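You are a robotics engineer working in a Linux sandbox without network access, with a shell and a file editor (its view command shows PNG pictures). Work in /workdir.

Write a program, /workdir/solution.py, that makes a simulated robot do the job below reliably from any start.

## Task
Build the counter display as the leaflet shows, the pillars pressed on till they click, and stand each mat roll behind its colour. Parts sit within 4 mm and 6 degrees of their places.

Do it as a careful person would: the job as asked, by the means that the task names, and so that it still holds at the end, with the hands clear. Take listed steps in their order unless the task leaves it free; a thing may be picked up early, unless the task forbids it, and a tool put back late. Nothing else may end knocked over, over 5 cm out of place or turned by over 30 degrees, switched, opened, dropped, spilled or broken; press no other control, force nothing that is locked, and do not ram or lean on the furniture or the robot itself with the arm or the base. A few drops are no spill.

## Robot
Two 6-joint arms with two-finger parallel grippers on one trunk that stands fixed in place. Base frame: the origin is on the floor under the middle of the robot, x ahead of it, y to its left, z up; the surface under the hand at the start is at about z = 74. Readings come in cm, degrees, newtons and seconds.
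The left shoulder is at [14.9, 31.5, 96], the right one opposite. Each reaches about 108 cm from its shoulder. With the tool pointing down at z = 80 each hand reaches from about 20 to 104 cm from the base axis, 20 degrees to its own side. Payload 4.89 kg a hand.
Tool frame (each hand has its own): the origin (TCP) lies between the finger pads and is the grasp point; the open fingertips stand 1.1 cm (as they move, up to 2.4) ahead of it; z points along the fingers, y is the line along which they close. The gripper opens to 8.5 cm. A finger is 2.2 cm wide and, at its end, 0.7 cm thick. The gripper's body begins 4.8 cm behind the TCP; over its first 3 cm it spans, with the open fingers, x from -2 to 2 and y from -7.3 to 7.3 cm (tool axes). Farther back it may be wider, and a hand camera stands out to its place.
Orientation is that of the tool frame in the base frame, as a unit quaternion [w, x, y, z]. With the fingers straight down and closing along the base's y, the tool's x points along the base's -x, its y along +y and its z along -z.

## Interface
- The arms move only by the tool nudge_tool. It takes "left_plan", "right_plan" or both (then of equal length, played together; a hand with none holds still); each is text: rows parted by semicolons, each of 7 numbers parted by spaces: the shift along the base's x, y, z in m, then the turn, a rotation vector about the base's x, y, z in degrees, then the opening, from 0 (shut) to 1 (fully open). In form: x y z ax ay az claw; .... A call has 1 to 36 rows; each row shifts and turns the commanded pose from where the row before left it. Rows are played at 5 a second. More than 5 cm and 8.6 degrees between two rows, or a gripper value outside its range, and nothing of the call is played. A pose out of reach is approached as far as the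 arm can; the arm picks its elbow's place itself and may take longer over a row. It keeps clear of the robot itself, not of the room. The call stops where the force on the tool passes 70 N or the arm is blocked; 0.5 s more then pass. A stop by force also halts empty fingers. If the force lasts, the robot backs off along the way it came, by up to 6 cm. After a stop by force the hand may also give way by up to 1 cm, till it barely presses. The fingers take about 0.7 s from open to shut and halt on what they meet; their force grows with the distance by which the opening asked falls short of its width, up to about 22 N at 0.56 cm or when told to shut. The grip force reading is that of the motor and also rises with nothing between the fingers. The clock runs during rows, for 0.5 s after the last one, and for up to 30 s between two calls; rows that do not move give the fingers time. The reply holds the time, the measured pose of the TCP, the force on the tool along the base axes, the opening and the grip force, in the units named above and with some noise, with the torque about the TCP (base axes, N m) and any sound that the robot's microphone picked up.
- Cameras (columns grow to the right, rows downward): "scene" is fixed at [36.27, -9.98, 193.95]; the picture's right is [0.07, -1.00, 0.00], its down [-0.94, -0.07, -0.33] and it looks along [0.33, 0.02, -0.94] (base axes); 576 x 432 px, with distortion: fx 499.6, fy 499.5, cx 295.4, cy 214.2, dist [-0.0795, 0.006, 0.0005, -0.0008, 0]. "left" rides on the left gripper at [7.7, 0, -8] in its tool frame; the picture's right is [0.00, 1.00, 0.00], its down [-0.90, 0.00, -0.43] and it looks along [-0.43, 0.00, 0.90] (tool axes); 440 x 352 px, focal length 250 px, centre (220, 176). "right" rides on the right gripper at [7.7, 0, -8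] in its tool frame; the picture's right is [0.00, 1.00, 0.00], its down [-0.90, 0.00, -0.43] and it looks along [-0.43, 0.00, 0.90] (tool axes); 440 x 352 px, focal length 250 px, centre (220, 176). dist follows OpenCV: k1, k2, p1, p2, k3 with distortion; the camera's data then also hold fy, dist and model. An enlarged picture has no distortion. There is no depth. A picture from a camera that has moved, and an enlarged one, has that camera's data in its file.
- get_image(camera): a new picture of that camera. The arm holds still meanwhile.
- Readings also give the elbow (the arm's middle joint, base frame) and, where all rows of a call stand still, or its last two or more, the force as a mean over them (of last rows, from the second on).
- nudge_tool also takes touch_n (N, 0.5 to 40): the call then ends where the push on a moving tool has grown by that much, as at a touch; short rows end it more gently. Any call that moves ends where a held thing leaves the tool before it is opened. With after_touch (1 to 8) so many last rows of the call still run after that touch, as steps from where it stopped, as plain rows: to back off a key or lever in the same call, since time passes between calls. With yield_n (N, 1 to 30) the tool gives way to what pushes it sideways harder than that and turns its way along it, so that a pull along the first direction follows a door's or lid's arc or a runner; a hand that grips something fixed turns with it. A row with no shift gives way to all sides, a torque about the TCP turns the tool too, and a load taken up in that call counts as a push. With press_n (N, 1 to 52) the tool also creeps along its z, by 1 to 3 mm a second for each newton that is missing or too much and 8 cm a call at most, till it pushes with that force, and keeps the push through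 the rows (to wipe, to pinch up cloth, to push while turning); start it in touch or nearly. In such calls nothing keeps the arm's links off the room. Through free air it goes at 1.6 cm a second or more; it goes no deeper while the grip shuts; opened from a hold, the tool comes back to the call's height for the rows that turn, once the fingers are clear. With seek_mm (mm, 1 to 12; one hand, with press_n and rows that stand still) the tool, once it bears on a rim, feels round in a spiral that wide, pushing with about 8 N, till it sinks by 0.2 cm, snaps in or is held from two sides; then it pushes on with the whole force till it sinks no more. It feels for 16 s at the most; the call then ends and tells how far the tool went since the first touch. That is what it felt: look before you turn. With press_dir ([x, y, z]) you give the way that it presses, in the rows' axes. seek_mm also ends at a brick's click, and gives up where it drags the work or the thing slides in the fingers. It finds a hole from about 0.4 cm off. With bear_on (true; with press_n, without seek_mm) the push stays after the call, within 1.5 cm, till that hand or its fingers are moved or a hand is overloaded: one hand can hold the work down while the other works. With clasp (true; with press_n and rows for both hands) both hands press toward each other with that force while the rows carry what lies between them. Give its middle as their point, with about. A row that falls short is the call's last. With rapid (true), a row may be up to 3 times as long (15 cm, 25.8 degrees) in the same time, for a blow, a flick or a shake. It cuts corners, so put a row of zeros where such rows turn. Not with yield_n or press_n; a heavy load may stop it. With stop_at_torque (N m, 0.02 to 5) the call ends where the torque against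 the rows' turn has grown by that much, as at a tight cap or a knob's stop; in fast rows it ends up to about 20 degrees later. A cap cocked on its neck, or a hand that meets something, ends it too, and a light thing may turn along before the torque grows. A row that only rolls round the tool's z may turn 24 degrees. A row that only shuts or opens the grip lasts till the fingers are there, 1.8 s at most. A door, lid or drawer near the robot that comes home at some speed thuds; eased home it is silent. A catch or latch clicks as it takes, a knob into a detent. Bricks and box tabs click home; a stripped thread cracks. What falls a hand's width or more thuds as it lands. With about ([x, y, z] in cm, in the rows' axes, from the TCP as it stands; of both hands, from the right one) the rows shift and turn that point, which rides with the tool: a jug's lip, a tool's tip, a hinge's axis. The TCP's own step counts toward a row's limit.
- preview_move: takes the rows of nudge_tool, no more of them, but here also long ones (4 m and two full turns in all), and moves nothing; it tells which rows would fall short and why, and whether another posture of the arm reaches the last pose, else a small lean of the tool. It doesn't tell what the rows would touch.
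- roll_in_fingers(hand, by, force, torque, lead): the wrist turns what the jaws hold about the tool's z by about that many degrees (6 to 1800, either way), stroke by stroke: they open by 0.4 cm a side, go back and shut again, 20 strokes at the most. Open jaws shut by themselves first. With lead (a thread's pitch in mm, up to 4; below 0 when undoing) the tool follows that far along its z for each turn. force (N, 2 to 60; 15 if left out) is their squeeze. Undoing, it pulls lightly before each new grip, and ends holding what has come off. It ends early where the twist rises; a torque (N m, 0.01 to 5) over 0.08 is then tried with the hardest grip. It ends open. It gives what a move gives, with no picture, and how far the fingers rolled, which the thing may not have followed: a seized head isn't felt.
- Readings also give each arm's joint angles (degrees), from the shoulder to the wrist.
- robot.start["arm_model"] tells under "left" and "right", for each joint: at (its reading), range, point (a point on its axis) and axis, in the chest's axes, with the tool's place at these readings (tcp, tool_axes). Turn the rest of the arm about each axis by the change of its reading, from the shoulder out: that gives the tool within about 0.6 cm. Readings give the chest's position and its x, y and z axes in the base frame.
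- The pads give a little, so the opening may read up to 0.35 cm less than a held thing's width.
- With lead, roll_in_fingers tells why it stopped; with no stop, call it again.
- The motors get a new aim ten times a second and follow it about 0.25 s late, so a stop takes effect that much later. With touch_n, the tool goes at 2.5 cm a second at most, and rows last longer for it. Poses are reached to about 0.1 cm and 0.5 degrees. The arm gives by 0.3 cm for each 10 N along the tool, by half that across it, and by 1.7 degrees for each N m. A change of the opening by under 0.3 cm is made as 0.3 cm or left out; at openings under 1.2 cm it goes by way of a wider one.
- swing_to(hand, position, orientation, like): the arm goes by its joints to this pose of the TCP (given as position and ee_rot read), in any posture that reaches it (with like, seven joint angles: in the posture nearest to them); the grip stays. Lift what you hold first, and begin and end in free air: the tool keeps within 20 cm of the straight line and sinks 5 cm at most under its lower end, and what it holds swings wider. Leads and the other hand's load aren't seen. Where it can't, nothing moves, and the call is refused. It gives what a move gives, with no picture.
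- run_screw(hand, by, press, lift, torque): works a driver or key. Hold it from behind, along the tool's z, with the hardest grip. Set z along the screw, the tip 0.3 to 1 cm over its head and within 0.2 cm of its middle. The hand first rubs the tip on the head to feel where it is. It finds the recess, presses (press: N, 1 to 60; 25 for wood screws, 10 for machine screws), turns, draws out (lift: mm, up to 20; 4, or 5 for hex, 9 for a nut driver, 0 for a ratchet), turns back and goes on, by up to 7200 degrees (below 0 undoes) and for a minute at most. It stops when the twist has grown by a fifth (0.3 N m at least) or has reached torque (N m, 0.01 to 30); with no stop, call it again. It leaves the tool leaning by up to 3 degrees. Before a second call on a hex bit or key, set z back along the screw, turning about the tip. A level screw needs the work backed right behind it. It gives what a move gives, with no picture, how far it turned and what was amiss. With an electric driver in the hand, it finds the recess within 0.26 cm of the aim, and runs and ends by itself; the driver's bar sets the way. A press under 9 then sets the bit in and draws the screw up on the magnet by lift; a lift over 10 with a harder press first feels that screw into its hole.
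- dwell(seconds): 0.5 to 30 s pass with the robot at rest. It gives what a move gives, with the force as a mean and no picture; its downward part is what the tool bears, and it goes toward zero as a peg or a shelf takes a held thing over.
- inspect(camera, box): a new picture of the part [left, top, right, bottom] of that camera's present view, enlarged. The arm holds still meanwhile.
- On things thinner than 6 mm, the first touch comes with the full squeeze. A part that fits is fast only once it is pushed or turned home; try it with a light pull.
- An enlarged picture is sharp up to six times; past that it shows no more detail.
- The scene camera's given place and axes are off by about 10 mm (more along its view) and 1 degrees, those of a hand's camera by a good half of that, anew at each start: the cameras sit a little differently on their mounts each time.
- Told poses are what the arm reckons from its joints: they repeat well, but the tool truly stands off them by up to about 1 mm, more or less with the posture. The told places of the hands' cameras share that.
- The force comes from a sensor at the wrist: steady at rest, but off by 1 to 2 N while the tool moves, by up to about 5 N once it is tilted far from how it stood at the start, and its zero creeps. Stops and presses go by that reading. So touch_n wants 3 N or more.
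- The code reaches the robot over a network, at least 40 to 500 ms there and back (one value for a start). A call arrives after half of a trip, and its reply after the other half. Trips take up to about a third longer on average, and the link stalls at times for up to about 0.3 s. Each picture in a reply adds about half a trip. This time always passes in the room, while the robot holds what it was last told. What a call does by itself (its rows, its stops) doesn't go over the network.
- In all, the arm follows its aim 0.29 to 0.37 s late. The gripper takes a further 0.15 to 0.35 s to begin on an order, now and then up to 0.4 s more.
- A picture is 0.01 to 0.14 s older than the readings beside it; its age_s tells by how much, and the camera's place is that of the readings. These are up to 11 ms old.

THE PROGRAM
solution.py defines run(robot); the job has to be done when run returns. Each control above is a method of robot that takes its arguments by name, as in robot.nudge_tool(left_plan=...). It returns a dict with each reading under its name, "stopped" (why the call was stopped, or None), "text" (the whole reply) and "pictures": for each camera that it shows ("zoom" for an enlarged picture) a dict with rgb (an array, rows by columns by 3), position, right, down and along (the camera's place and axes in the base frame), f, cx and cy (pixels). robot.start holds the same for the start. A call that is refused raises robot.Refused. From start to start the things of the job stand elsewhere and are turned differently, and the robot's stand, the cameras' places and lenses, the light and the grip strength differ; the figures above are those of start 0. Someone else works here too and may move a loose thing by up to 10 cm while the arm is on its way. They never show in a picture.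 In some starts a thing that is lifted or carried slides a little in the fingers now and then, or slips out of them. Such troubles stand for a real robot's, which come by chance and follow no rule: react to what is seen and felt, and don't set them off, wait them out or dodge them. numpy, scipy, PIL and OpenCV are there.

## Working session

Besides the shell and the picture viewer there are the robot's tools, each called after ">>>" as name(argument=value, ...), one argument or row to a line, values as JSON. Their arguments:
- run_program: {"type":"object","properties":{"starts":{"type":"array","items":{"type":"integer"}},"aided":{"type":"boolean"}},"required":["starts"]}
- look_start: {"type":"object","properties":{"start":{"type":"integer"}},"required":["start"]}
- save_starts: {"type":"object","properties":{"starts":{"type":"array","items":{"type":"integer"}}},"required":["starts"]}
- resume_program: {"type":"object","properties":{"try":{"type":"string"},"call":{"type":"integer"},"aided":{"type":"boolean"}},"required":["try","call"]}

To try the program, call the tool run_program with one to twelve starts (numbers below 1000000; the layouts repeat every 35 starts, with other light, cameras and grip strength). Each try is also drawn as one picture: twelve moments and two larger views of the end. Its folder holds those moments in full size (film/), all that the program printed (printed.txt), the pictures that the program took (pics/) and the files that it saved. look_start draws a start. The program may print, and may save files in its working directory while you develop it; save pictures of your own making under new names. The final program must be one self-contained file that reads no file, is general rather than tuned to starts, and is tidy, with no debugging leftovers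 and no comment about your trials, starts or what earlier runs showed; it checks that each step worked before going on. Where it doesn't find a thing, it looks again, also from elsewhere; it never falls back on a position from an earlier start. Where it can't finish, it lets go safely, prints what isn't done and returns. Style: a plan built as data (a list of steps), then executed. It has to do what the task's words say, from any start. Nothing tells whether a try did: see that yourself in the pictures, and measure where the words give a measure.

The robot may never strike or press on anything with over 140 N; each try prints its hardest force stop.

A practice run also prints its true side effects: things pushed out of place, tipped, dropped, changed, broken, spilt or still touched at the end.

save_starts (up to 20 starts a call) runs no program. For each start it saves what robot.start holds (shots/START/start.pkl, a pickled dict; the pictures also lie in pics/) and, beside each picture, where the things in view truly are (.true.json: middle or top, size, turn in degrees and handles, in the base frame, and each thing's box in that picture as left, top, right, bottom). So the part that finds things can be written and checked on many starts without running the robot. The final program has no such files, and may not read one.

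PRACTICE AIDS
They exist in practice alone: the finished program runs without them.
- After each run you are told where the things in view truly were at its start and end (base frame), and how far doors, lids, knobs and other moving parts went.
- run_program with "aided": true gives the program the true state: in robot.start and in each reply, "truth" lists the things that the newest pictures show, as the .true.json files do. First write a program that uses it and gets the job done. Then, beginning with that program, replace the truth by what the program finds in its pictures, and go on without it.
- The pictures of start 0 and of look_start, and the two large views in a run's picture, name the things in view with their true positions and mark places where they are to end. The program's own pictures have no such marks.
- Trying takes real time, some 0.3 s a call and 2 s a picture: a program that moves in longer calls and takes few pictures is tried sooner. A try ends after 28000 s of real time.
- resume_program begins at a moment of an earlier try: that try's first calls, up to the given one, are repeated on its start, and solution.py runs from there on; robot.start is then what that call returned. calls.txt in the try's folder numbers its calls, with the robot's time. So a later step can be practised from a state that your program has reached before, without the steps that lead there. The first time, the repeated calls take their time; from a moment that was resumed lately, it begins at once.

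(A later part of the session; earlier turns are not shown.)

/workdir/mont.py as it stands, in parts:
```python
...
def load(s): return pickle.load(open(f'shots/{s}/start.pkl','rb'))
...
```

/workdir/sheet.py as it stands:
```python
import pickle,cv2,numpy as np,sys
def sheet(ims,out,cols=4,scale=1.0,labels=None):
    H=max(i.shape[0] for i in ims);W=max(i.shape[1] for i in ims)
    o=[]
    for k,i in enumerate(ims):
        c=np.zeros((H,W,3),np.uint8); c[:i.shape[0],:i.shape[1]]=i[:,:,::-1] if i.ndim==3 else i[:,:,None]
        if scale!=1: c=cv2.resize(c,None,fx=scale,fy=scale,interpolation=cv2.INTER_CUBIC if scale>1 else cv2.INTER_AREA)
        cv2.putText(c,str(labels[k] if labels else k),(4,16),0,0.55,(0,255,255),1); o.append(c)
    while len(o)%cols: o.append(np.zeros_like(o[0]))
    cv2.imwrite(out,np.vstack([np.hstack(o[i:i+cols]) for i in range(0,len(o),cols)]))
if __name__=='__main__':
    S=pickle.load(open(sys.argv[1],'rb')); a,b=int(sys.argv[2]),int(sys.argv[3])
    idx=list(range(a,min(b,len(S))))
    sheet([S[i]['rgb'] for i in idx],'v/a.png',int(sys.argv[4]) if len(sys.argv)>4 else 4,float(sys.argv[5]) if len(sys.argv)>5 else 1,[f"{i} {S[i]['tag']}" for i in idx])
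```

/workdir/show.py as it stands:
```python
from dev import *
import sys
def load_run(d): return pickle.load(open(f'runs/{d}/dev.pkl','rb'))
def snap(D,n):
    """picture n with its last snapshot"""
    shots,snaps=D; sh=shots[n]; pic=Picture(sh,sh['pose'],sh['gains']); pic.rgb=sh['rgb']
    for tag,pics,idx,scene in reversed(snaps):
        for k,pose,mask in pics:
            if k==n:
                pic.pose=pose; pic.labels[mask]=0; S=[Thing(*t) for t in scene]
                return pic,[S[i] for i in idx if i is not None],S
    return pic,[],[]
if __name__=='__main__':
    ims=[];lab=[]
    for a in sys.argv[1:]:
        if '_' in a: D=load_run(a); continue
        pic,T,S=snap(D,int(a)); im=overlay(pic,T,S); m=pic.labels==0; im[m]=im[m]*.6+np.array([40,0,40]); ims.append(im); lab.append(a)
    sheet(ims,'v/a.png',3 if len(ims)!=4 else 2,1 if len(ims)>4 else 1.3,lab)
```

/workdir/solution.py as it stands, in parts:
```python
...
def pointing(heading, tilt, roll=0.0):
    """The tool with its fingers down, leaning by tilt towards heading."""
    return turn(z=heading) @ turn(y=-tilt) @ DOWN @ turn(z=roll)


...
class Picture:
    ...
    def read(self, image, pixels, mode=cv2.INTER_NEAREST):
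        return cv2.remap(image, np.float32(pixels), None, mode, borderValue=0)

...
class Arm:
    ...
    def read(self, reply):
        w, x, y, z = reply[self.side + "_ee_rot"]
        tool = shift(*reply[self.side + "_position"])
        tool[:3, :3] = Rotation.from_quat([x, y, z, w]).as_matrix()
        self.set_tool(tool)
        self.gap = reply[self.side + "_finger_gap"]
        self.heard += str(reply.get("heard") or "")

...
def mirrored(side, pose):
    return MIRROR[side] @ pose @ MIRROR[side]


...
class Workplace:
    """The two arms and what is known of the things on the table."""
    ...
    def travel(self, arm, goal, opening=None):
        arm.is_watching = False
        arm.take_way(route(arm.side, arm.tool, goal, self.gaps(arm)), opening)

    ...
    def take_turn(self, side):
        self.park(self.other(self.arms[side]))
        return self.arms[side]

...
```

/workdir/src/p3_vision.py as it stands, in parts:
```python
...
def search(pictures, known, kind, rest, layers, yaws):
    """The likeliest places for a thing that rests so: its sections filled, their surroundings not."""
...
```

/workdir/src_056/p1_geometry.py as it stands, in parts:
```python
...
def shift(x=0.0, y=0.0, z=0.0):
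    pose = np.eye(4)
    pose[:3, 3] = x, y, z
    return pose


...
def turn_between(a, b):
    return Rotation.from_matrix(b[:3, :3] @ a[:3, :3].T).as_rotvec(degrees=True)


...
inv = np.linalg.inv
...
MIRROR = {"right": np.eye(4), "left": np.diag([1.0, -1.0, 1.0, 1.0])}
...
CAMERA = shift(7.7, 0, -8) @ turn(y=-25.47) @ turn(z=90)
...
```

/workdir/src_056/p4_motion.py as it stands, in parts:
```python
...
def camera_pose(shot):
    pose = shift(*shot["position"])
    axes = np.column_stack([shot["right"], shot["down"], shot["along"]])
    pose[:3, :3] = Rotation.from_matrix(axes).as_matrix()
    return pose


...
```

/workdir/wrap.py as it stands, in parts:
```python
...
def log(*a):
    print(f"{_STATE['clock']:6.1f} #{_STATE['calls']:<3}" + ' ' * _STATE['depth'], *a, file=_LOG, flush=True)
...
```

View /workdir/v/a.png

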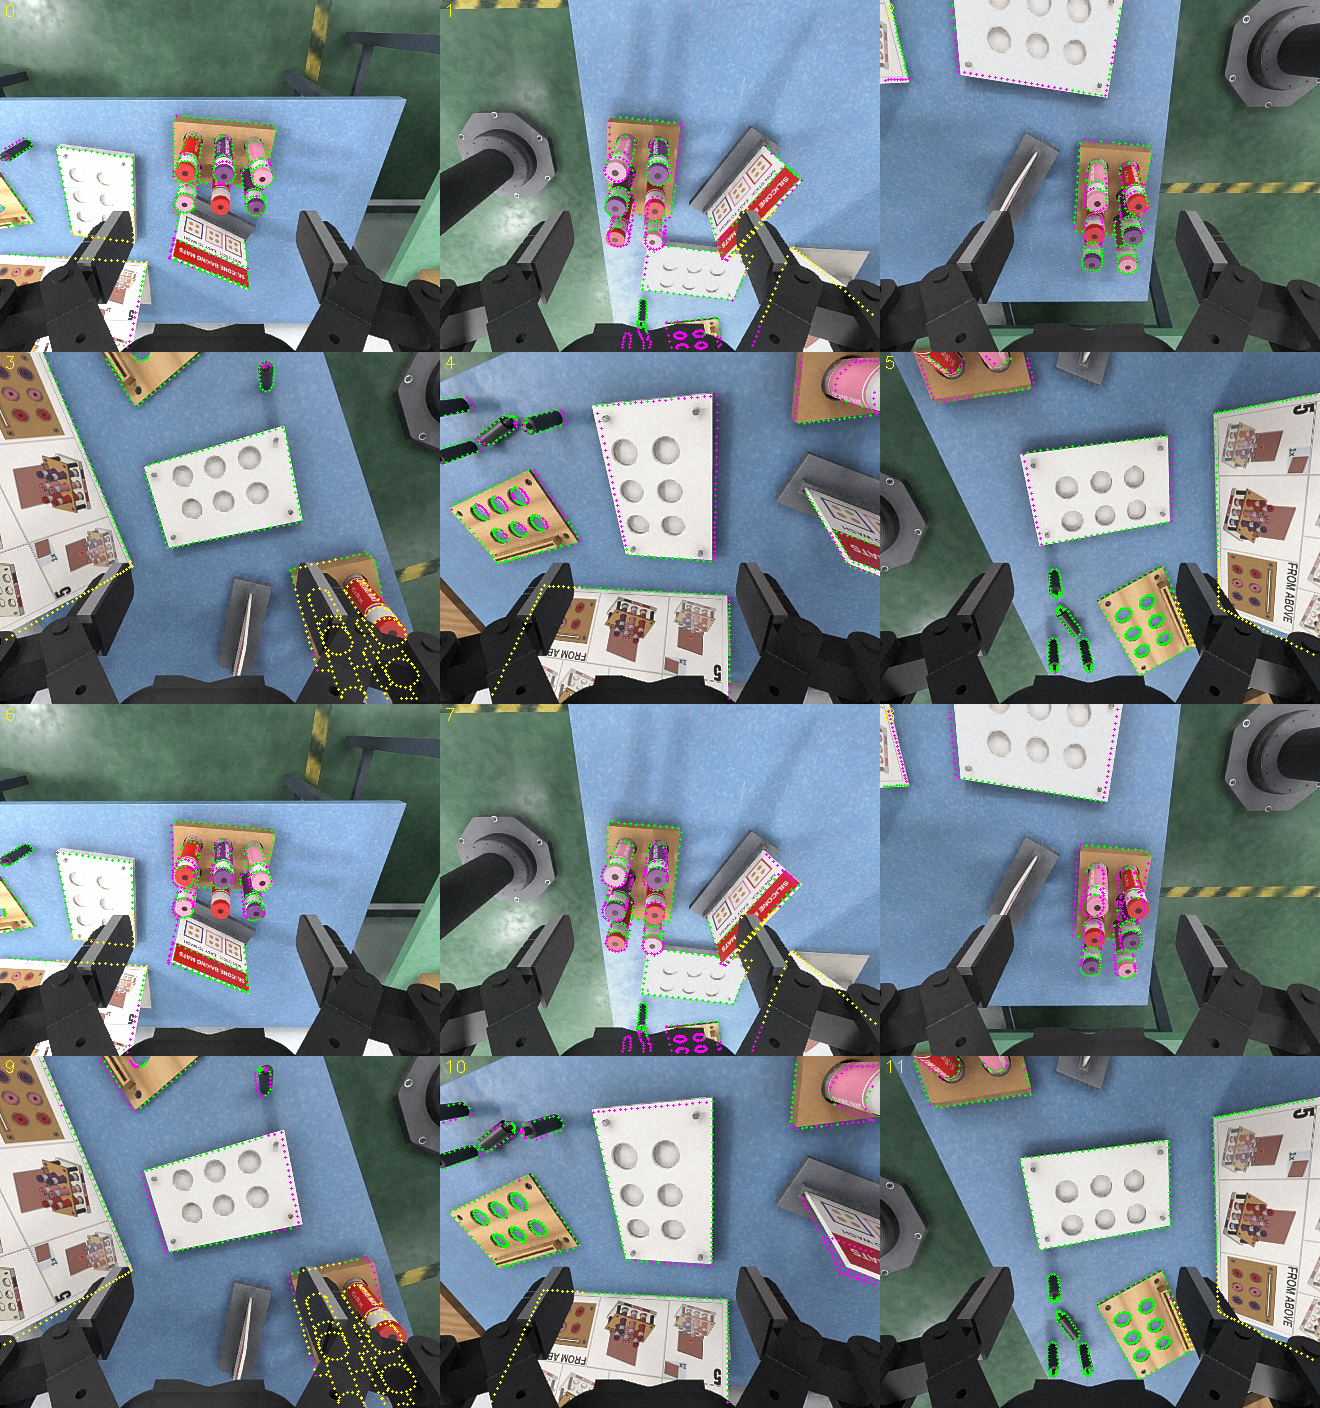

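>>> save_starts(
  starts=[182,180,168],
)

```text
shots/182: start.pkl, pics/000_scene.true.json, pics/000_right.true.json, pics/000_left.true.json
shots/180: start.pkl, pics/000_scene.true.json, pics/000_right.true.json, pics/000_left.true.json
shots/168: start.pkl, pics/000_scene.true.json, pics/000_right.true.json, pics/000_left.true.json
```

```bash
cd /workdir && cat > cal3.py <<'EOF'
from dev import *
import os
for d in sorted(glob.glob('shots/*/start.pkl'),key=lambda d:int(d.split('/')[1])):
    S=pickle.load(open(d,'rb')); out=[]
    for side in MIRROR:
        w,x,y,z=S[side+'_ee_rot']; tool=shift(*S[side+'_position']); tool[:3,:3]=Rotation.from_quat([x,y,z,w]).as_matrix()
        t=camera_pose(S['pictures'][side])@inv(CAMERA)
        out.append(f"{side} {(tool-t)[:3,3]} {turn_between(t,tool)} f {S['pictures'][side]['f']:.1f} {S['pictures'][side]['cx']} {S['pictures'][side]['cy']}")
    print(d.split('/')[1],*out)
print({k:v for k,v in S['pictures']['left'].items() if k!='rgb'})
EOF
python3 cal3.py | tail -25
```

```text
14 right [ 0.06  0.14 -0.15] [-0.04  0.04 -0.06] f 250.5 220.0 176.0 left [-0.02  0.03  0.1 ] [-0.03 -0.03 -0.03] f 250.5 220.0 176.0
15 right [-0.23 -0.04 -0.15] [ 0.09 -0.01  0.07] f 250.5 220.0 176.0 left [-0.01 -0.03  0.11] [ 0.05 -0.01  0.06] f 250.5 220.0 176.0
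16 right [-0.02  0.14 -0.15] [ 0.01  0.18 -0.06] f 250.5 220.0 176.0 left [-0.06  0.02  0.05] [ 0.01  0.21 -0.08] f 250.5 220.0 176.0
17 right [ 0.11 -0.04 -0.17] [0.07 0.05 0.1 ] f 250.5 220.0 176.0 left [0.01 0.05 0.11] [0.05 0.08 0.12] f 250.5 220.0 176.0
18 right [-0.11  0.16 -0.13] [-0.08  0.06 -0.09] f 250.5 220.0 176.0 left [-0.06 -0.02  0.1 ] [ 0.02  0.04 -0.06] f 250.5 220.0 176.0
19 right [-0.19  0.15 -0.09] [ 0.01  0.18 -0.01] f 250.5 220.0 176.0 left [-0.08 -0.03  0.07] [-0.03  0.12 -0.03] f 250.5 220.0 176.0
20 right [ 0.07 -0.11 -0.11] [-0.11 -0.02  0.02] f 250.5 220.0 176.0 left [0.03 0.   0.08] [-0.19 -0.01 -0.04] f 250.5 220.0 176.0
21 right [-0.05  0.17 -0.12] [ 0.02 -0.01 -0.05] f 250.5 220.0 176.0 left [-0.06 -0.    0.07] [ 0.03  0.02 -0.06] f 250.5 220.0 176.0
22 right [ 0.03 -0.1  -0.13] [ 0.01 -0.    0.04] f 250.5 220.0 176.0 left [0.03 0.01 0.07] [0.   0.04 0.05] f 250.5 220.0 176.0
23 right [ 0.13  0.05 -0.14] [-0.04  0.02  0.05] f 250.5 220.0 176.0 left [-0.    0.04  0.11] [-0.03  0.01  0.01] f 250.5 220.0 176.0
24 right [-0.13 -0.02 -0.13] [-0.04 -0.02 -0.02] f 250.5 220.0 176.0 left [-0.01 -0.04  0.06] [ 0.02 -0.    0.  ] f 250.5 220.0 176.0
25 right [-0.07  0.1  -0.12] [-0.04 -0.01 -0.06] f 250.5 220.0 176.0 left [-0.04 -0.02  0.08] [ 0.04 -0.03  0.02] f 250.5 220.0 176.0
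26 right [ 0.17  0.01 -0.14] [0.09 0.09 0.12] f 250.5 220.0 176.0 left [-0.03  0.06  0.12] [0.03 0.06 0.03] f 250.5 220.0 176.0
27 right [ 0.11  0.1  -0.1 ] [ 0.09 -0.06 -0.1 ] f 250.5 220.0 176.0 left [-0.03  0.02  0.09] [ 0.08 -0.09 -0.05] f 250.5 220.0 176.0
28 right [ 0.07 -0.07 -0.12] [-0.    0.05  0.07] f 250.5 220.0 176.0 left [0.02 0.01 0.05] [-0.01 -0.01  0.07] f 250.5 220.0 176.0
29 right [-0.12  0.11 -0.13] [-0.05  0.02  0.06] f 250.5 220.0 176.0 left [-0.04 -0.03  0.1 ] [-0.03  0.02  0.02] f 250.5 220.0 176.0
30 right [ 0.14 -0.   -0.16] [-0.06  0.05 -0.03] f 250.5 220.0 176.0 left [0.02 0.01 0.09] [-0.06 -0.01 -0.03] f 250.5 220.0 176.0
31 right [ 0.17 -0.01 -0.19] [0.05 0.08 0.  ] f 250.5 220.0 176.0 left [0.01 0.04 0.1 ] [ 0.03  0.08 -0.02] f 250.5 220.0 176.0
32 right [ 0.04 -0.11 -0.1 ] [-0.05 -0.02  0.01] f 250.5 220.0 176.0 left [0.03 0.02 0.07] [-0.05 -0.   -0.04] f 250.5 220.0 176.0
33 right [ 0.17  0.05 -0.1 ] [-0.03 -0.07  0.05] f 250.5 220.0 176.0 left [-0.01  0.03  0.08] [ 0.01 -0.01  0.01] f 250.5 220.0 176.0
34 right [ 0.05  0.13 -0.08] [ 0.01 -0.02  0.03] f 250.5 220.0 176.0 left [-0.06  0.01  0.08] [ 0.01 -0.05  0.02] f 250.5 220.0 176.0
168 right [-0.08  0.19 -0.17] [0.09 0.   0.04] f 250.5 220.0 176.0 left [-0.06  0.02  0.09] [ 0.08 -0.03  0.09] f 250.5 220.0 176.0
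180 right [-0.36  0.04  0.41] [-0.02  0.02 -0.07] f 250.5 220.0 176.0 left [-0.04 -0.05  0.03] [ 0.02  0.04 -0.02] f 250.5 220.0 176.0
182 right [-0.08 -0.09 -0.1 ] [ 0.02  0.01 -0.03] f 250.5 220.0 176.0 left [-0.5  -0.03  1.06] [0.05 0.06 0.01] f 250.5 220.0 176.0
{'position': array([ 53.12,  22.55, 114.48]), 'right': array([-0.,  1., -0.]), 'down': array([0.9 , 0.  , 0.43]), 'along': array([ 0.43, -0.  , -0.9 ]), 'f': 250.5, 'cx': 220.0, 'cy': 176.0, 'age_s': 0.05}
```

```bash
cd /workdir && (cat src/p*.py; cat <<'EOF'

def run(robot):
    import pickle
    work = Workplace(robot); out = []
    for side in MIRROR:
        arm = work.take_turn(side)
        views = [shift(60, -25, 113) @ pointing(0, 5), shift(77, -38, 111) @ pointing(90, 0), shift(75, -8, 110) @ pointing(-90, 0),
                 shift(86, -24, 112) @ pointing(0, 10, 140), shift(80, -24, 112) @ pointing(0, 45), shift(80, -24, 112) @ pointing(60, 45, 90), shift(95, -10, 112) @ pointing(20, 55, 0)]
        for v in views:
            try: work.travel(arm, mirrored(side, v))
            except Trouble as t: print(t); continue
            first = arm.tool.copy()
            r = robot.get_image(camera=side); cam = camera_pose(r['pictures'][side])
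            if not out: print({k: v for k, v in r.items() if k != 'pictures'}); print(repr(r['pictures'][side]['right']), repr(r['pictures'][side]['position']))
            arm.read(robot.dwell(seconds=0.5))
            out.append((side, first, arm.tool.copy(), cam))
    pickle.dump(out, open('cam.pkl', 'wb'))
EOF
) > solution.py; python3 -m py_compile solution.py
```

```text
(no output)
```

>>> run_program(
  starts=[182,180,168],
  aided=true,
)

```text
start 182: the program ran to its end; ended at 86 s after 44 calls; force stops 0; side effects: none; picture: runs/059_start182/film.png
truly, at the start (base frame, cm): display base middle [84.8, -2.2, 75.5], turned -9.0 degrees; mat roll middle [76.2, 25.1, 82.1], turned 55.0 degrees; mat roll middle [69.9, 19.9, 82.1], turned 105.0 degrees; header card middle [91.3, 23.5, 83.1], turned -123.0 degrees; mat roll middle [71.0, 31.4, 82.1], turned -95.0 degrees; mat roll middle [75.7, 19.4, 82.1], turned 155.0 degrees; hole deck middle [87.3, -34.3, 75.3], turned -81.0 degrees; mat roll middle [76.7, 30.9, 82.1], turned -45.0 degrees; mat roll middle [70.4, 25.6, 82.1], turned 5.0 degrees; pillar middle [71.9, -14.8, 77.5], turned -72.0 degrees; pillar middle [71.2, -24.9, 75.0], turned 103.0 degrees; pillar middle [66.7, -29.6, 77.5], turned -90.0 degrees; pillar middle [72.4, -32.6, 77.5], turned -102.0 degrees; roll holder middle [73.3, 25.4, 75.6], turned -95.0 degrees; card holder middle [91.3, 23.5, 75.7], turned -123.0 degrees
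truly, at the end (base frame, cm): display base middle [84.8, -2.2, 75.5], turned -9.0 degrees; mat roll middle [76.2, 25.1, 82.1], turned 55.0 degrees; mat roll middle [69.9, 19.9, 82.1], turned 105.0 degrees; header card middle [91.3, 23.5, 83.1], turned -123.0 degrees; mat roll middle [71.0, 31.4, 82.1], turned -95.0 degrees; mat roll middle [75.7, 19.4, 82.1], turned 155.0 degrees; hole deck middle [87.3, -34.3, 75.3], turned -81.0 degrees; mat roll middle [76.7, 30.9, 82.1], turned -45.0 degrees; mat roll middle [70.4, 25.6, 82.1], turned 5.0 degrees; pillar middle [71.9, -14.8, 77.5], turned -72.0 degrees; pillar middle [71.2, -24.9, 75.0], turned 103.0 degrees; pillar middle [66.7, -29.6, 77.5], turned -90.0 degrees; pillar middle [72.4, -32.6, 77.5], turned -102.0 degrees; card holder middle [91.3, 23.5, 75.7], turned -123.0 degrees; leaflet middle [115.4, -17.1, 87.3], turned -95.0 degrees
{'stopped': None, 'text': 'taken', 'taken': '', 'truth': [{'name': 'display base', 'centre': [84.8, -2.2, 75.5], 'size': [24.0, 15.0, 3.0], 'yaw': -9.0, 'tilt': 0, 'foot_top_z': [74.0, 77.0]}, {'name': 'mat roll', 'centre': [76.2, 25.1, 82.1], 'size': [3.2, 3.2, 15.0], 'yaw': 55.0, 'tilt': 0, 'foot_top_z': [74.6, 89.6]}, {'name': 'mat roll', 'centre': [69.9, 19.9, 82.1], 'size': [3.2, 3.2, 15.0], 'yaw': 105.0, 'tilt': 0, 'foot_top_z': [74.6, 89.6]}, {'name': 'header card', 'centre': [91.3, 23.5, 83.1], 'size': [17.0, 0.4, 15.0], 'yaw': -123.0, 'tilt': 0, 'foot_top_z': [75.6, 90.6]}, {'name': 'mat roll', 'centre': [71.0, 31.4, 82.1], 'size': [3.2, 3.2, 15.0], 'yaw': -95.0, 'tilt': 0, 'foot_top_z': [74.6, 89.6]}, {'name': 'mat roll', 'centre': [75.7, 19.4, 82.1], 'size': [3.2, 3.2, 15.0], 'yaw': 155.0, 'tilt': 0, 'foot_top_z': [74.6, 89.6]}, {'name': 'hole deck', 'centre': [87.3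, -34.3, 75.3], 'size': [24.0, 15.0, 2.6], 'yaw': -81.0, 'tilt': 0, 'foot_top_z': [74.0, 76.6]}, {'name': 'mat roll', 'centre': [76.7, 30.9, 82.1], 'size': [3.2, 3.2, 15.0], 'yaw': -45.0, 'tilt': 0, 'foot_top_z': [74.6, 89.6]}, {'name': 'mat roll', 'centre': [70.4, 25.6, 82.1], 'size': [3.2, 3.2, 15.0], 'yaw': 5.0, 'tilt': 0, 'foot_top_z': [74.6, 89.6]}, {'name': 'pillar', 'centre': [71.9, -14.8, 77.5], 'size': [2.0, 2.0, 7.1], 'yaw': -72.0, 'tilt': 0, 'foot_top_z': [74.0, 81.1]}, {'name': 'pillar', 'centre': [71.2, -24.9, 75.0], 'size': [2.0, 2.0, 7.1], 'yaw': 103.0, 'tilt': 90, 'foot_top_z': [74.0, 76.0]}, {'name': 'pillar', 'centre': [66.7, -29.6, 77.5], 'size': [2.0, 2.0, 7.1], 'yaw': -90.0, 'tilt': 0, 'foot_top_z': [74.0, 81.1]}, {'name': 'pillar', 'centre': [72.4, -32.6, 77.5], 'size': [2.0, 2.0, 7.1], 'yaw': -102.0, 'tilt': 0, 'foot_top_z': [74.0, 81.1]}]}
array([ 0.002 ,  1.    , -0.0023]) array([ 51.76, -24.88, 120.39])

start 180: the program ran to its end; ended at 97 s after 44 calls; force stops 0; side effects: none; picture: runs/059_start180/film.png
truly, at the start (base frame, cm): display base middle [82.7, 4.9, 75.5], turned 132.0 degrees; mat roll middle [81.0, 37.3, 82.1], turned 71.0 degrees; mat roll middle [76.4, 30.6, 82.1], turned 121.0 degrees; header card middle [99.1, 34.1, 83.1], turned -110.0 degrees; mat roll middle [74.3, 42.0, 82.1], turned -79.0 degrees; mat roll middle [82.1, 31.6, 82.1], turned 171.0 degrees; hole deck middle [79.1, -31.3, 75.3], turned -82.0 degrees; mat roll middle [80.0, 43.0, 82.1], turned -29.0 degrees; mat roll middle [75.3, 36.3, 82.1], turned 21.0 degrees; pillar middle [63.4, -3.7, 75.0], turned -150.0 degrees; pillar middle [68.3, -14.4, 77.5], turned -74.0 degrees; pillar middle [64.2, -22.7, 75.0], turned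 -171.0 degrees; pillar middle [61.9, -16.4, 77.5], turned -110.0 degrees; roll holder middle [78.2, 36.8, 75.6], turned -79.0 degrees
truly, at the end (base frame, cm): display base middle [82.7, 4.9, 75.5], turned 132.0 degrees; mat roll middle [81.0, 37.3, 82.1], turned 71.0 degrees; mat roll middle [76.4, 30.6, 82.1], turned 121.0 degrees; header card middle [99.1, 34.1, 83.1], turned -110.0 degrees; mat roll middle [74.3, 42.0, 82.1], turned -79.0 degrees; mat roll middle [82.1, 31.6, 82.1], turned 171.0 degrees; hole deck middle [79.1, -31.3, 75.3], turned -82.0 degrees; mat roll middle [80.0, 43.0, 82.1], turned -29.0 degrees; mat roll middle [75.3, 36.3, 82.1], turned 21.0 degrees; pillar middle [63.4, -3.7, 75.0], turned -150.0 degrees; pillar middle [68.3, -14.4, 77.5], turned -74.0 degrees; pillar middle [64.2, -22.7, 75.0], turned -171.0 degrees; pillar middle [61.9, -16.4, 77.5], turned -110.0 degrees; leaflet middle [110.0, -0.3, 87.3], turned -91.0 degrees; card holder middle [99.1, 34.1, 75.7], turned -110.0 degrees
{'stopped': None, 'text': 'taken', 'taken': '', 'truth': [{'name': 'display base', 'centre': [82.7, 4.9, 75.5], 'size': [24.0, 15.0, 3.0], 'yaw': 132.0, 'tilt': 0, 'foot_top_z': [74.0, 77.0]}, {'name': 'mat roll', 'centre': [81.0, 37.3, 82.1], 'size': [3.2, 3.2, 15.0], 'yaw': 71.0, 'tilt': 0, 'foot_top_z': [74.6, 89.6]}, {'name': 'mat roll', 'centre': [76.4, 30.6, 82.1], 'size': [3.2, 3.2, 15.0], 'yaw': 121.0, 'tilt': 0, 'foot_top_z': [74.6, 89.6]}, {'name': 'header card', 'centre': [99.1, 34.1, 83.1], 'size': [17.0, 0.4, 15.0], 'yaw': -110.0, 'tilt': 0, 'foot_top_z': [75.6, 90.6]}, {'name': 'mat roll', 'centre': [74.3, 42.0, 82.1], 'size': [3.2, 3.2, 15.0], 'yaw': -79.0, 'tilt': 0, 'foot_top_z': [74.6, 89.6]}, {'name': 'mat roll', 'centre':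 [82.1, 31.6, 82.1], 'size': [3.2, 3.2, 15.0], 'yaw': 171.0, 'tilt': 0, 'foot_top_z': [74.6, 89.6]}, {'name': 'hole deck', 'centre': [79.1, -31.3, 75.3], 'size': [24.0, 15.0, 2.6], 'yaw': -82.0, 'tilt': 0, 'foot_top_z': [74.0, 76.6]}, {'name': 'mat roll', 'centre': [80.0, 43.0, 82.1], 'size': [3.2, 3.2, 15.0], 'yaw': -29.0, 'tilt': 0, 'foot_top_z': [74.6, 89.6]}, {'name': 'mat roll', 'centre': [75.3, 36.3, 82.1], 'size': [3.2, 3.2, 15.0], 'yaw': 21.0, 'tilt': 0, 'foot_top_z': [74.6, 89.6]}, {'name': 'pillar', 'centre': [63.4, -3.7, 75.0], 'size': [2.0, 2.0, 7.1], 'yaw': -150.0, 'tilt': 90, 'foot_top_z': [74.0, 76.0]}, {'name': 'pillar', 'centre': [68.3, -14.4, 77.5], 'size': [2.0, 2.0, 7.1], 'yaw': -74.0, 'tilt': 0, 'foot_top_z': [74.0, 81.1]}, {'name': 'pillar', 'centre': [64.2, -22.7, 75.0], 'size': [2.0, 2.0, 7.1], 'yaw': -171.0, 'tilt': 90, 'foot_top_z': [74.0, 76.0]}, {'name': 'pillar', 'centre': [61.9, -16.4, 77.5], 'size': [2.0, 2.0, 7.1], 'yaw': -110.0, 'tilt': 0, 'foot_top_z': [74.0, 81.1]}]}
array([-2.1e-03,  1.0e+00, -1.0e-04]) array([ 52.01, -25.05, 119.87])

start 168: the program ran to its end; ended at 77 s after 44 calls; force stops 0; side effects: none; picture: runs/059_start168/film.png
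truly, at the start (base frame, cm): display base middle [83.6, 3.1, 75.5], turned -1.0 degrees; mat roll middle [83.6, 30.7, 82.1], turned 78.0 degrees; mat roll middle [79.8, 23.4, 82.1], turned 128.0 degrees; header card middle [95.2, 35.4, 83.1], turned -92.0 degrees; mat roll middle [76.3, 34.4, 82.1], turned -72.0 degrees; mat roll middle [85.4, 25.1, 82.1], turned 178.0 degrees; hole deck middle [89.1, -28.7, 75.3], turned -87.0 degrees; mat roll middle [81.8, 36.2, 82.1], turned -22.0 degrees; mat roll middle [78.1, 28.9, 82.1], turned 28.0 degrees; pillar middle [80.7, -11.8, 75.0], turned 150.0 degrees; pillar middle [69.7, -16.0, 75.0], turned 3.0 degrees; pillar middle [74.7, -24.1, 77.5], turned -89.0 degrees; pillar middle [73.9, -35.4, 75.0], turned -24.0 degrees
truly, at the end (base frame, cm): display base middle [83.6, 3.1, 75.5], turned -1.0 degrees; mat roll middle [76.3, 34.4, 82.1], turned -72.0 degrees; hole deck middle [89.1, -28.7, 75.3], turned -87.0 degrees; mat roll middle [81.8, 36.2, 82.1], turned -22.0 degrees; mat roll middle [78.1, 28.9, 82.1], turned 28.0 degrees; pillar middle [80.7, -11.8, 75.0], turned 150.0 degrees; pillar middle [69.7, -16.0, 75.0], turned 3.0 degrees; pillar middle [74.7, -24.1, 77.5], turned -89.0 degrees; pillar middle [73.9, -35.4, 75.0], turned -24.0 degrees; leaflet middle [119.2, -7.7, 87.3], turned -109.0 degrees; roll holder middle [80.8, 29.8, 75.6], turned -72.0 degrees
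{'stopped': None, 'text': 'taken', 'taken': '', 'truth': [{'name': 'display base', 'centre': [83.6, 3.1, 75.5], 'size': [24.0, 15.0, 3.0], 'yaw': -1.0, 'tilt': 0, 'foot_top_z': [74.0, 77.0]}, {'name': 'mat roll', 'centre': [83.6, 30.7, 82.1], 'size': [3.2, 3.2, 15.0], 'yaw': 78.0, 'tilt': 0, 'foot_top_z': [74.6, 89.6]}, {'name': 'mat roll', 'centre': [79.8, 23.4, 82.1], 'size': [3.2, 3.2, 15.0], 'yaw': 128.0, 'tilt': 0, 'foot_top_z': [74.6, 89.6]}, {'name': 'header card', 'centre': [95.2, 35.4, 83.1], 'size': [17.0, 0.4, 15.0], 'yaw': -92.0, 'tilt': 0, 'foot_top_z': [75.6, 90.6]}, {'name': 'mat roll', 'centre': [76.3, 34.4, 82.1], 'size': [3.2, 3.2, 15.0], 'yaw': -72.0, 'tilt': 0, 'foot_top_z': [74.6, 89.6]}, {'name': 'mat roll', 'centre': [85.4, 25.1, 82.1], 'size': [3.2, 3.2, 15.0], 'yaw': 178.0, 'tilt': 0, 'foot_top_z': [74.6, 89.6]}, {'name': 'hole deck', 'centre': [89.1, -28.7, 75.3], 'size': [24.0, 15.0, 2.6], 'yaw': -87.0, 'tilt': 0, 'foot_top_z': [74.0, 76.6]}, {'name': 'mat roll', 'centre': [81.8, 36.2, 82.1], 'size': [3.2, 3.2, 15.0], 'yaw': -22.0, 'tilt': 0, 'foot_top_z': [74.6, 89.6]}, {'name': 'mat roll', 'centre': [78.1, 28.9, 82.1], 'size': [3.2, 3.2, 15.0], 'yaw': 28.0, 'tilt': 0, 'foot_top_z': [74.6, 89.6]}, {'name': 'pillar', 'centre': [80.7, -11.8, 75.0], 'size': [2.0, 2.0, 7.1], 'yaw': 150.0, 'tilt': 90, 'foot_top_z': [74.0, 76.0]}, {'name': 'pillar', 'centre': [69.7, -16.0, 75.0], 'size': [2.0, 2.0, 7.1], 'yaw': 3.0, 'tilt': 90, 'foot_top_z': [74.0, 76.0]}, {'name': 'pillar', 'centre': [74.7, -24.1, 77.5], 'size': [2.0, 2.0, 7.1], 'yaw': -89.0, 'tilt': 0, 'foot_top_z': [74.0, 81.1]}, {'name': 'pillar', 'centre': [73.9, -35.4, 75.0], 'size': [2.0, 2.0, 7.1], 'yaw': -24.0, 'tilt': 90, 'foot_top_z': [74.0, 76.0]}]}
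array([ 0.0032,  1.    , -0.0012]) array([ 51.75, -25.13, 120.42])
```

```bash
cd /workdir && cat > cal4.py <<'EOF'
from dev import *
for s in (182,180,168):
    O=pickle.load(open(f'runs/059_start{s}/cam.pkl','rb'))
    for side in MIRROR:
        A=[];b=[]
        for sd,first,tool,cam in O:
            if sd!=side: continue
            t=cam@inv(CAMERA); d=(t-tool)[:3,3]
            print(s,side,'settle',(tool-first)[:3,3],turn_between(first,tool),'| base',d,'cam frame',cam[:3,:3].T@d,'turn',turn_between(tool,t))
            A.append(np.hstack([np.eye(3),cam[:3,:3]])); b.append(d)
        x,res,*_=np.linalg.lstsq(np.vstack(A),np.concatenate(b),rcond=None); print('   base shift',x[:3],'camera shift',x[3:],'rms',np.sqrt(res/len(b)/3))
EOF
python3 cal4.py
```

```text
182 right settle [ 0.01 -0.01 -0.01] [0. 0. 0.] | base [0.13 0.08 0.08] cam frame [ 0.08  0.15 -0.  ] turn [-0.02  0.02  0.01]
182 right settle [-0.01  0.01  0.01] [0. 0. 0.] | base [0.1 0.1 0.1] cam frame [-0.1   0.13 -0.05] turn [0.05 0.08 0.03]
182 right settle [ 0.   -0.01  0.01] [0. 0. 0.] | base [0.09 0.08 0.1 ] cam frame [ 0.09 -0.03 -0.12] turn [-0.03  0.01  0.04]
182 right settle [-0.01  0.02  0.  ] [0. 0. 0.] | base [0.12 0.06 0.13] cam frame [ 0.05 -0.08 -0.16] turn [-0.11  0.02 -0.  ]
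182 right settle [ 0.   -0.01 -0.01] [0. 0. 0.] | base [0.11 0.1  0.06] cam frame [0.1  0.1  0.08] turn [0.   0.05 0.01]
182 right settle [0. 0. 0.] [-0.12  0.14  0.06] | base [0.09 0.08 0.1 ] cam frame [0.15 0.04 0.02] turn [ 0.03 -0.07  0.01]
182 right settle [0.   0.01 0.  ] [0. 0. 0.] | base [0.08 0.08 0.12] cam frame [0.05 0.14 0.08] turn [ 0.01 -0.07  0.04]
   base shift [0.11 0.08 0.08] camera shift [ 0.01  0.01 -0.01] rms [0.02]
182 left settle [0.   0.03 0.  ] [0. 0. 0.] | base [ 0.57 -0.   -1.  ] cam frame [-0.   -0.02  1.15] turn [-0.03  0.03  0.09]
182 left settle [ 0.   -0.01  0.  ] [0. 0. 0.] | base [-0.03 -0.45 -1.06] cam frame [-0.03 -0.05  1.15] turn [0.02 0.04 0.04]
182 left settle [0.   0.01 0.  ] [ 0.   -0.   -0.16] | base [-0.03  0.5  -1.07] cam frame [ 0.03 -0.    1.18] turn [-0.03  0.04  0.16]
182 left settle [ 0.   -0.02  0.  ] [0. 0. 0.] | base [-0.26  0.33 -1.1 ] cam frame [0.03 0.05 1.18] turn [-0.01  0.03  0.08]
182 left settle [0. 0. 0.] [0. 0. 0.] | base [ 1.04  0.02 -0.43] cam frame [ 0.03 -0.05  1.12] turn [0.07 0.06 0.03]
182 left settle [-0.01  0.    0.01] [-0.01  0.04  0.1 ] | base [ 0.76 -0.33 -0.75] cam frame [0.05 0.02 1.12] turn [ 0.02  0.   -0.03]
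182 left settle [-0.01 -0.02 -0.03] [0.06 0.04 0.17] | base [ 1.01 -0.36 -0.22] cam frame [ 0.01 -0.04  1.09] turn [-0.09 -0.11 -0.07]
   base shift [-0.03  0.02 -0.05] camera shift [-0.    0.01  1.12] rms [0.01]
180 right settle [-0.01  0.01  0.  ] [0. 0. 0.] | base [ 0.41 -0.02 -0.39] cam frame [-0.02  0.16  0.55] turn [-0.01 -0.05  0.12]
180 right settle [-0.01  0.01  0.01] [0. 0. 0.] | base [ 0.12  0.23 -0.45] cam frame [-0.13  0.02  0.5 ] turn [ 0.02 -0.04  0.07]
180 right settle [ 0.01 -0.01  0.01] [0. 0. 0.] | base [ 0.14 -0.32 -0.41] cam frame [0.13 0.11 0.51] turn [ 0.01 -0.01  0.09]
180 right settle [0.01 0.01 0.  ] [0. 0. 0.] | base [ 0.04 -0.21 -0.44] cam frame [ 0.14 -0.04  0.47] turn [-0.04 -0.06  0.11]
180 right settle [0. 0. 0.] [ 0.11 -0.    0.04] | base [ 0.66 -0.05 -0.07] cam frame [-0.05  0.15  0.65] turn [-0.07 -0.06  0.04]
180 right settle [0.   0.01 0.01] [0. 0. 0.] | base [ 0.55  0.15 -0.27] cam frame [0.09 0.16 0.61] turn [-0.05 -0.06  0.05]
180 right settle [-0.01 -0.01  0.01] [0. 0. 0.] | base [0.64 0.15 0.03] cam frame [-0.08  0.14  0.64] turn [-0.06 -0.04  0.07]
   base shift [ 0.13 -0.04  0.09] camera shift [0.01 0.02 0.57] rms [0.01]
180 left settle [0.   0.03 0.01] [0. 0. 0.] | base [ 0.02  0.05 -0.07] cam frame [ 0.05 -0.01  0.07] turn [-0.02 -0.07  0.04]
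180 left settle [-0.01 -0.01  0.01] [-0.    0.    0.08] | base [ 0.05  0.01 -0.09] cam frame [ 0.05 -0.05  0.08] turn [-0.01  0.03  0.02]
180 left settle [0.   0.01 0.  ] [-0.    0.   -0.08] | base [ 0.03  0.04 -0.09] cam frame [-0.03 -0.01  0.1 ] turn [ 0.06 -0.1   0.12]
180 left settle [ 0.   -0.01  0.01] [0. 0. 0.] | base [ 0.03  0.02 -0.12] cam frame [-0.02 -0.04  0.12] turn [-0.01 -0.01  0.04]
180 left settle [0. 0. 0.] [0. 0. 0.] | base [ 0.05  0.04 -0.08] cam frame [ 0.04 -0.06  0.07] turn [-0.02  0.    0.08]
180 left settle [0. 0. 0.] [0. 0. 0.] | base [ 0.06  0.02 -0.07] cam frame [0.04 0.03 0.08] turn [0.03 0.01 0.14]
180 left settle [0. 0. 0.] [ 0.05 -0.01  0.15] | base [ 0.02  0.05 -0.04] cam frame [ 0.05 -0.04  0.01] turn [-0.03 -0.02 -0.03]
   base shift [ 0.03  0.03 -0.07] camera shift [0.01 0.   0.02] rms [0.02]
168 right settle [ 0.01 -0.01  0.  ] [0. 0. 0.] | base [ 0.07 -0.15  0.14] cam frame [-0.15  0.13 -0.09] turn [-0.07  0.02 -0.07]
168 right settle [-0.01  0.01  0.01] [ 0.08 -0.08 -0.  ] | base [ 0.07 -0.18  0.13] cam frame [-0.07 -0.11 -0.19] turn [-0.03  0.11 -0.03]
168 right settle [0. 0. 0.] [0. 0. 0.] | base [ 0.07 -0.17  0.17] cam frame [ 0.07  0.23 -0.08] turn [-0.16  0.12 -0.13]
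168 right settle [-0.01  0.01  0.  ] [0. 0. 0.] | base [ 0.05 -0.2   0.17] cam frame [ 0.2   0.13 -0.11] turn [ 0.01  0.03 -0.07]
168 right settle [ 0.    0.   -0.01] [0.11 0.   0.04] | base [ 0.07 -0.19  0.18] cam frame [-0.19  0.19  0.01] turn [-0.12 -0.03 -0.07]
168 right settle [0.   0.01 0.  ] [0. 0. 0.] | base [ 0.05 -0.18  0.16] cam frame [ 0.02  0.21 -0.12] turn [-0.07  0.03 -0.01]
168 right settle [-0.01  0.01  0.02] [0. 0. 0.] | base [ 0.08 -0.19  0.15] cam frame [-0.21  0.15 -0.01] turn [-0.03  0.06 -0.08]
   base shift [ 0.06 -0.18  0.16] camera shift [ 0.   -0.    0.01] rms [0.01]
168 left settle [0.   0.02 0.01] [0. 0. 0.] | base [ 0.04 -0.02 -0.12] cam frame [-0.02 -0.03  0.12] turn [-0.03  0.09 -0.07]
168 left settle [-0.01 -0.01  0.01] [0. 0. 0.] | base [ 0.05  0.01 -0.08] cam frame [ 0.05 -0.04  0.07] turn [0.02 0.08 0.02]
168 left settle [ 0.01  0.01 -0.01] [0. 0. 0.] | base [ 0.03  0.01 -0.08] cam frame [-0.03 -0.02  0.07] turn [0.04 0.02 0.02]
168 left settle [ 0.   -0.02  0.  ] [0. 0. 0.] | base [ 0.06  0.02 -0.12] cam frame [-0.04 -0.07  0.11] turn [-0.03  0.02  0.01]
168 left settle [0.01 0.   0.  ] [0. 0. 0.] | base [ 0.04  0.01 -0.09] cam frame [ 0.01 -0.07  0.07] turn [-0.08 -0.   -0.16]
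168 left settle [0. 0. 0.] [ 0.03 -0.1   0.04] | base [ 0.06  0.01 -0.11] cam frame [0.06 0.01 0.11] turn [-0.05  0.13 -0.08]
168 left settle [ 0.    0.01 -0.01] [0. 0. 0.] | base [ 0.05 -0.03 -0.08] cam frame [-0.01 -0.07  0.07] turn [-0.09  0.02 -0.09]
   base shift [ 0.04  0.   -0.09] camera shift [-0.    0.    0.01] rms [0.02]
```

```bash
cd /workdir && cat > settle.py <<'EOF'
from show import *
import re
for d in sorted(glob.glob('runs/05[67]_start*')):
    L=open(d+'/log.txt').read().splitlines(); D=None
    for a,b in zip(L,L[1:]):
        m=re.search(r'^ *([\d.]+) #\d+ +\. ([lr]) .* p (\[.*?\])',a); k=re.search(r'^ *([\d.]+) #\d+ +sight True pic (\d+)',b)
        if m and k and m.group(1)==k.group(1):
            D=D or load_run(d[5:]); n=int(k.group(2)); sh=D[0][n]
            # the shift that the program used, from an unfitted calibration picture
            first=D[0][0 if m.group(2)=='r' else 3]
            t=camera_pose(sh)@inv(CAMERA)
            print(d[5:],m.group(2),n,t[:3,3]-eval(m.group(3)))
EOF
python3 settle.py
```

```text
056_start162 r 27 [-0.11  0.14  0.15]
056_start162 l 57 [-0.06 -0.05 -0.07]
056_start163 r 28 [0.19 0.05 0.15]
056_start163 l 57 [ 0.02  0.07 -0.09]
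056_start164 r 30 [0.14 0.01 0.16]
056_start164 l 60 [ 0.05  0.02 -0.1 ]
056_start165 r 33 [0.12 0.13 0.13]
056_start165 l 61 [-0.01  0.02 -0.07]
056_start166 r 32 [-0.05 -0.11  0.15]
056_start166 l 59 [ 0.04 -0.05 -0.09]
056_start167 r 25 [-0.16  0.1   0.16]
056_start167 l 50 [-0.03 -0.04 -0.1 ]
056_start168 r 53 [ 0.08 -0.18  0.16]
056_start168 l 87 [ 0.05 -0.02 -0.12]
056_start170 l 35 [-0.    0.03 -0.05]
056_start170 l 69 [ 0.01  0.01 -0.05]
056_start171 r 36 [-0.15 -0.08  0.14]
056_start171 l 62 [ 0.03 -0.04 -0.08]
056_start172 r 29 [-0.04  0.16  0.14]
056_start172 l 57 [-0.06  0.02 -0.06]
056_start173 r 42 [0.14 0.04 0.11]
056_start173 l 72 [ 0.03  0.01 -0.06]
057_start169 l 34 [ 0.   -0.04 -0.06]
057_start169 l 68 [ 0.03 -0.   -0.07]
057_start174 r 29 [-0.12  0.11  0.11]
057_start174 l 57 [-0.02 -0.02 -0.08]
057_start175 r 30 [-0.16  0.04  0.16]
057_start175 l 60 [-0.03 -0.06 -0.11]
057_start176 l 32 [-0.03  0.03 -0.09]
057_start176 l 61 [-0.02  0.03 -0.12]
057_start177 r 26 [-0.03  0.14  0.15]
057_start177 l 55 [-0.04  0.02 -0.1 ]
057_start178 r 26 [ 0.08 -0.06  0.15]
057_start178 l 55 [ 0.03  0.03 -0.07]
057_start179 r 30 [-0.04 -0.12  0.09]
057_start179 l 60 [ 0.02  0.01 -0.05]
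057_start180 r 87 [-0.08  0.16 -0.37]
057_start180 l 124 [ 0.06  0.   -0.06]
057_start181 r 28 [-0.04 -0.1   0.16]
057_start181 l 56 [ 0.03 -0.01 -0.07]
057_start182 r 185 [0.12 0.08 0.12]
057_start182 r 229 [0.08 0.08 0.09]
057_start182 l 268 [ 0.78 -0.07 -0.83]
057_start183 r 34 [0.13 0.13 0.14]
057_start184 l 32 [-0.    0.06 -0.12]
057_start184 l 61 [-0.03  0.03 -0.07]
```

```bash
cd /workdir && python3 show.py 057_start180 35 36 37 38 39 40
```

```text
(no output)
```

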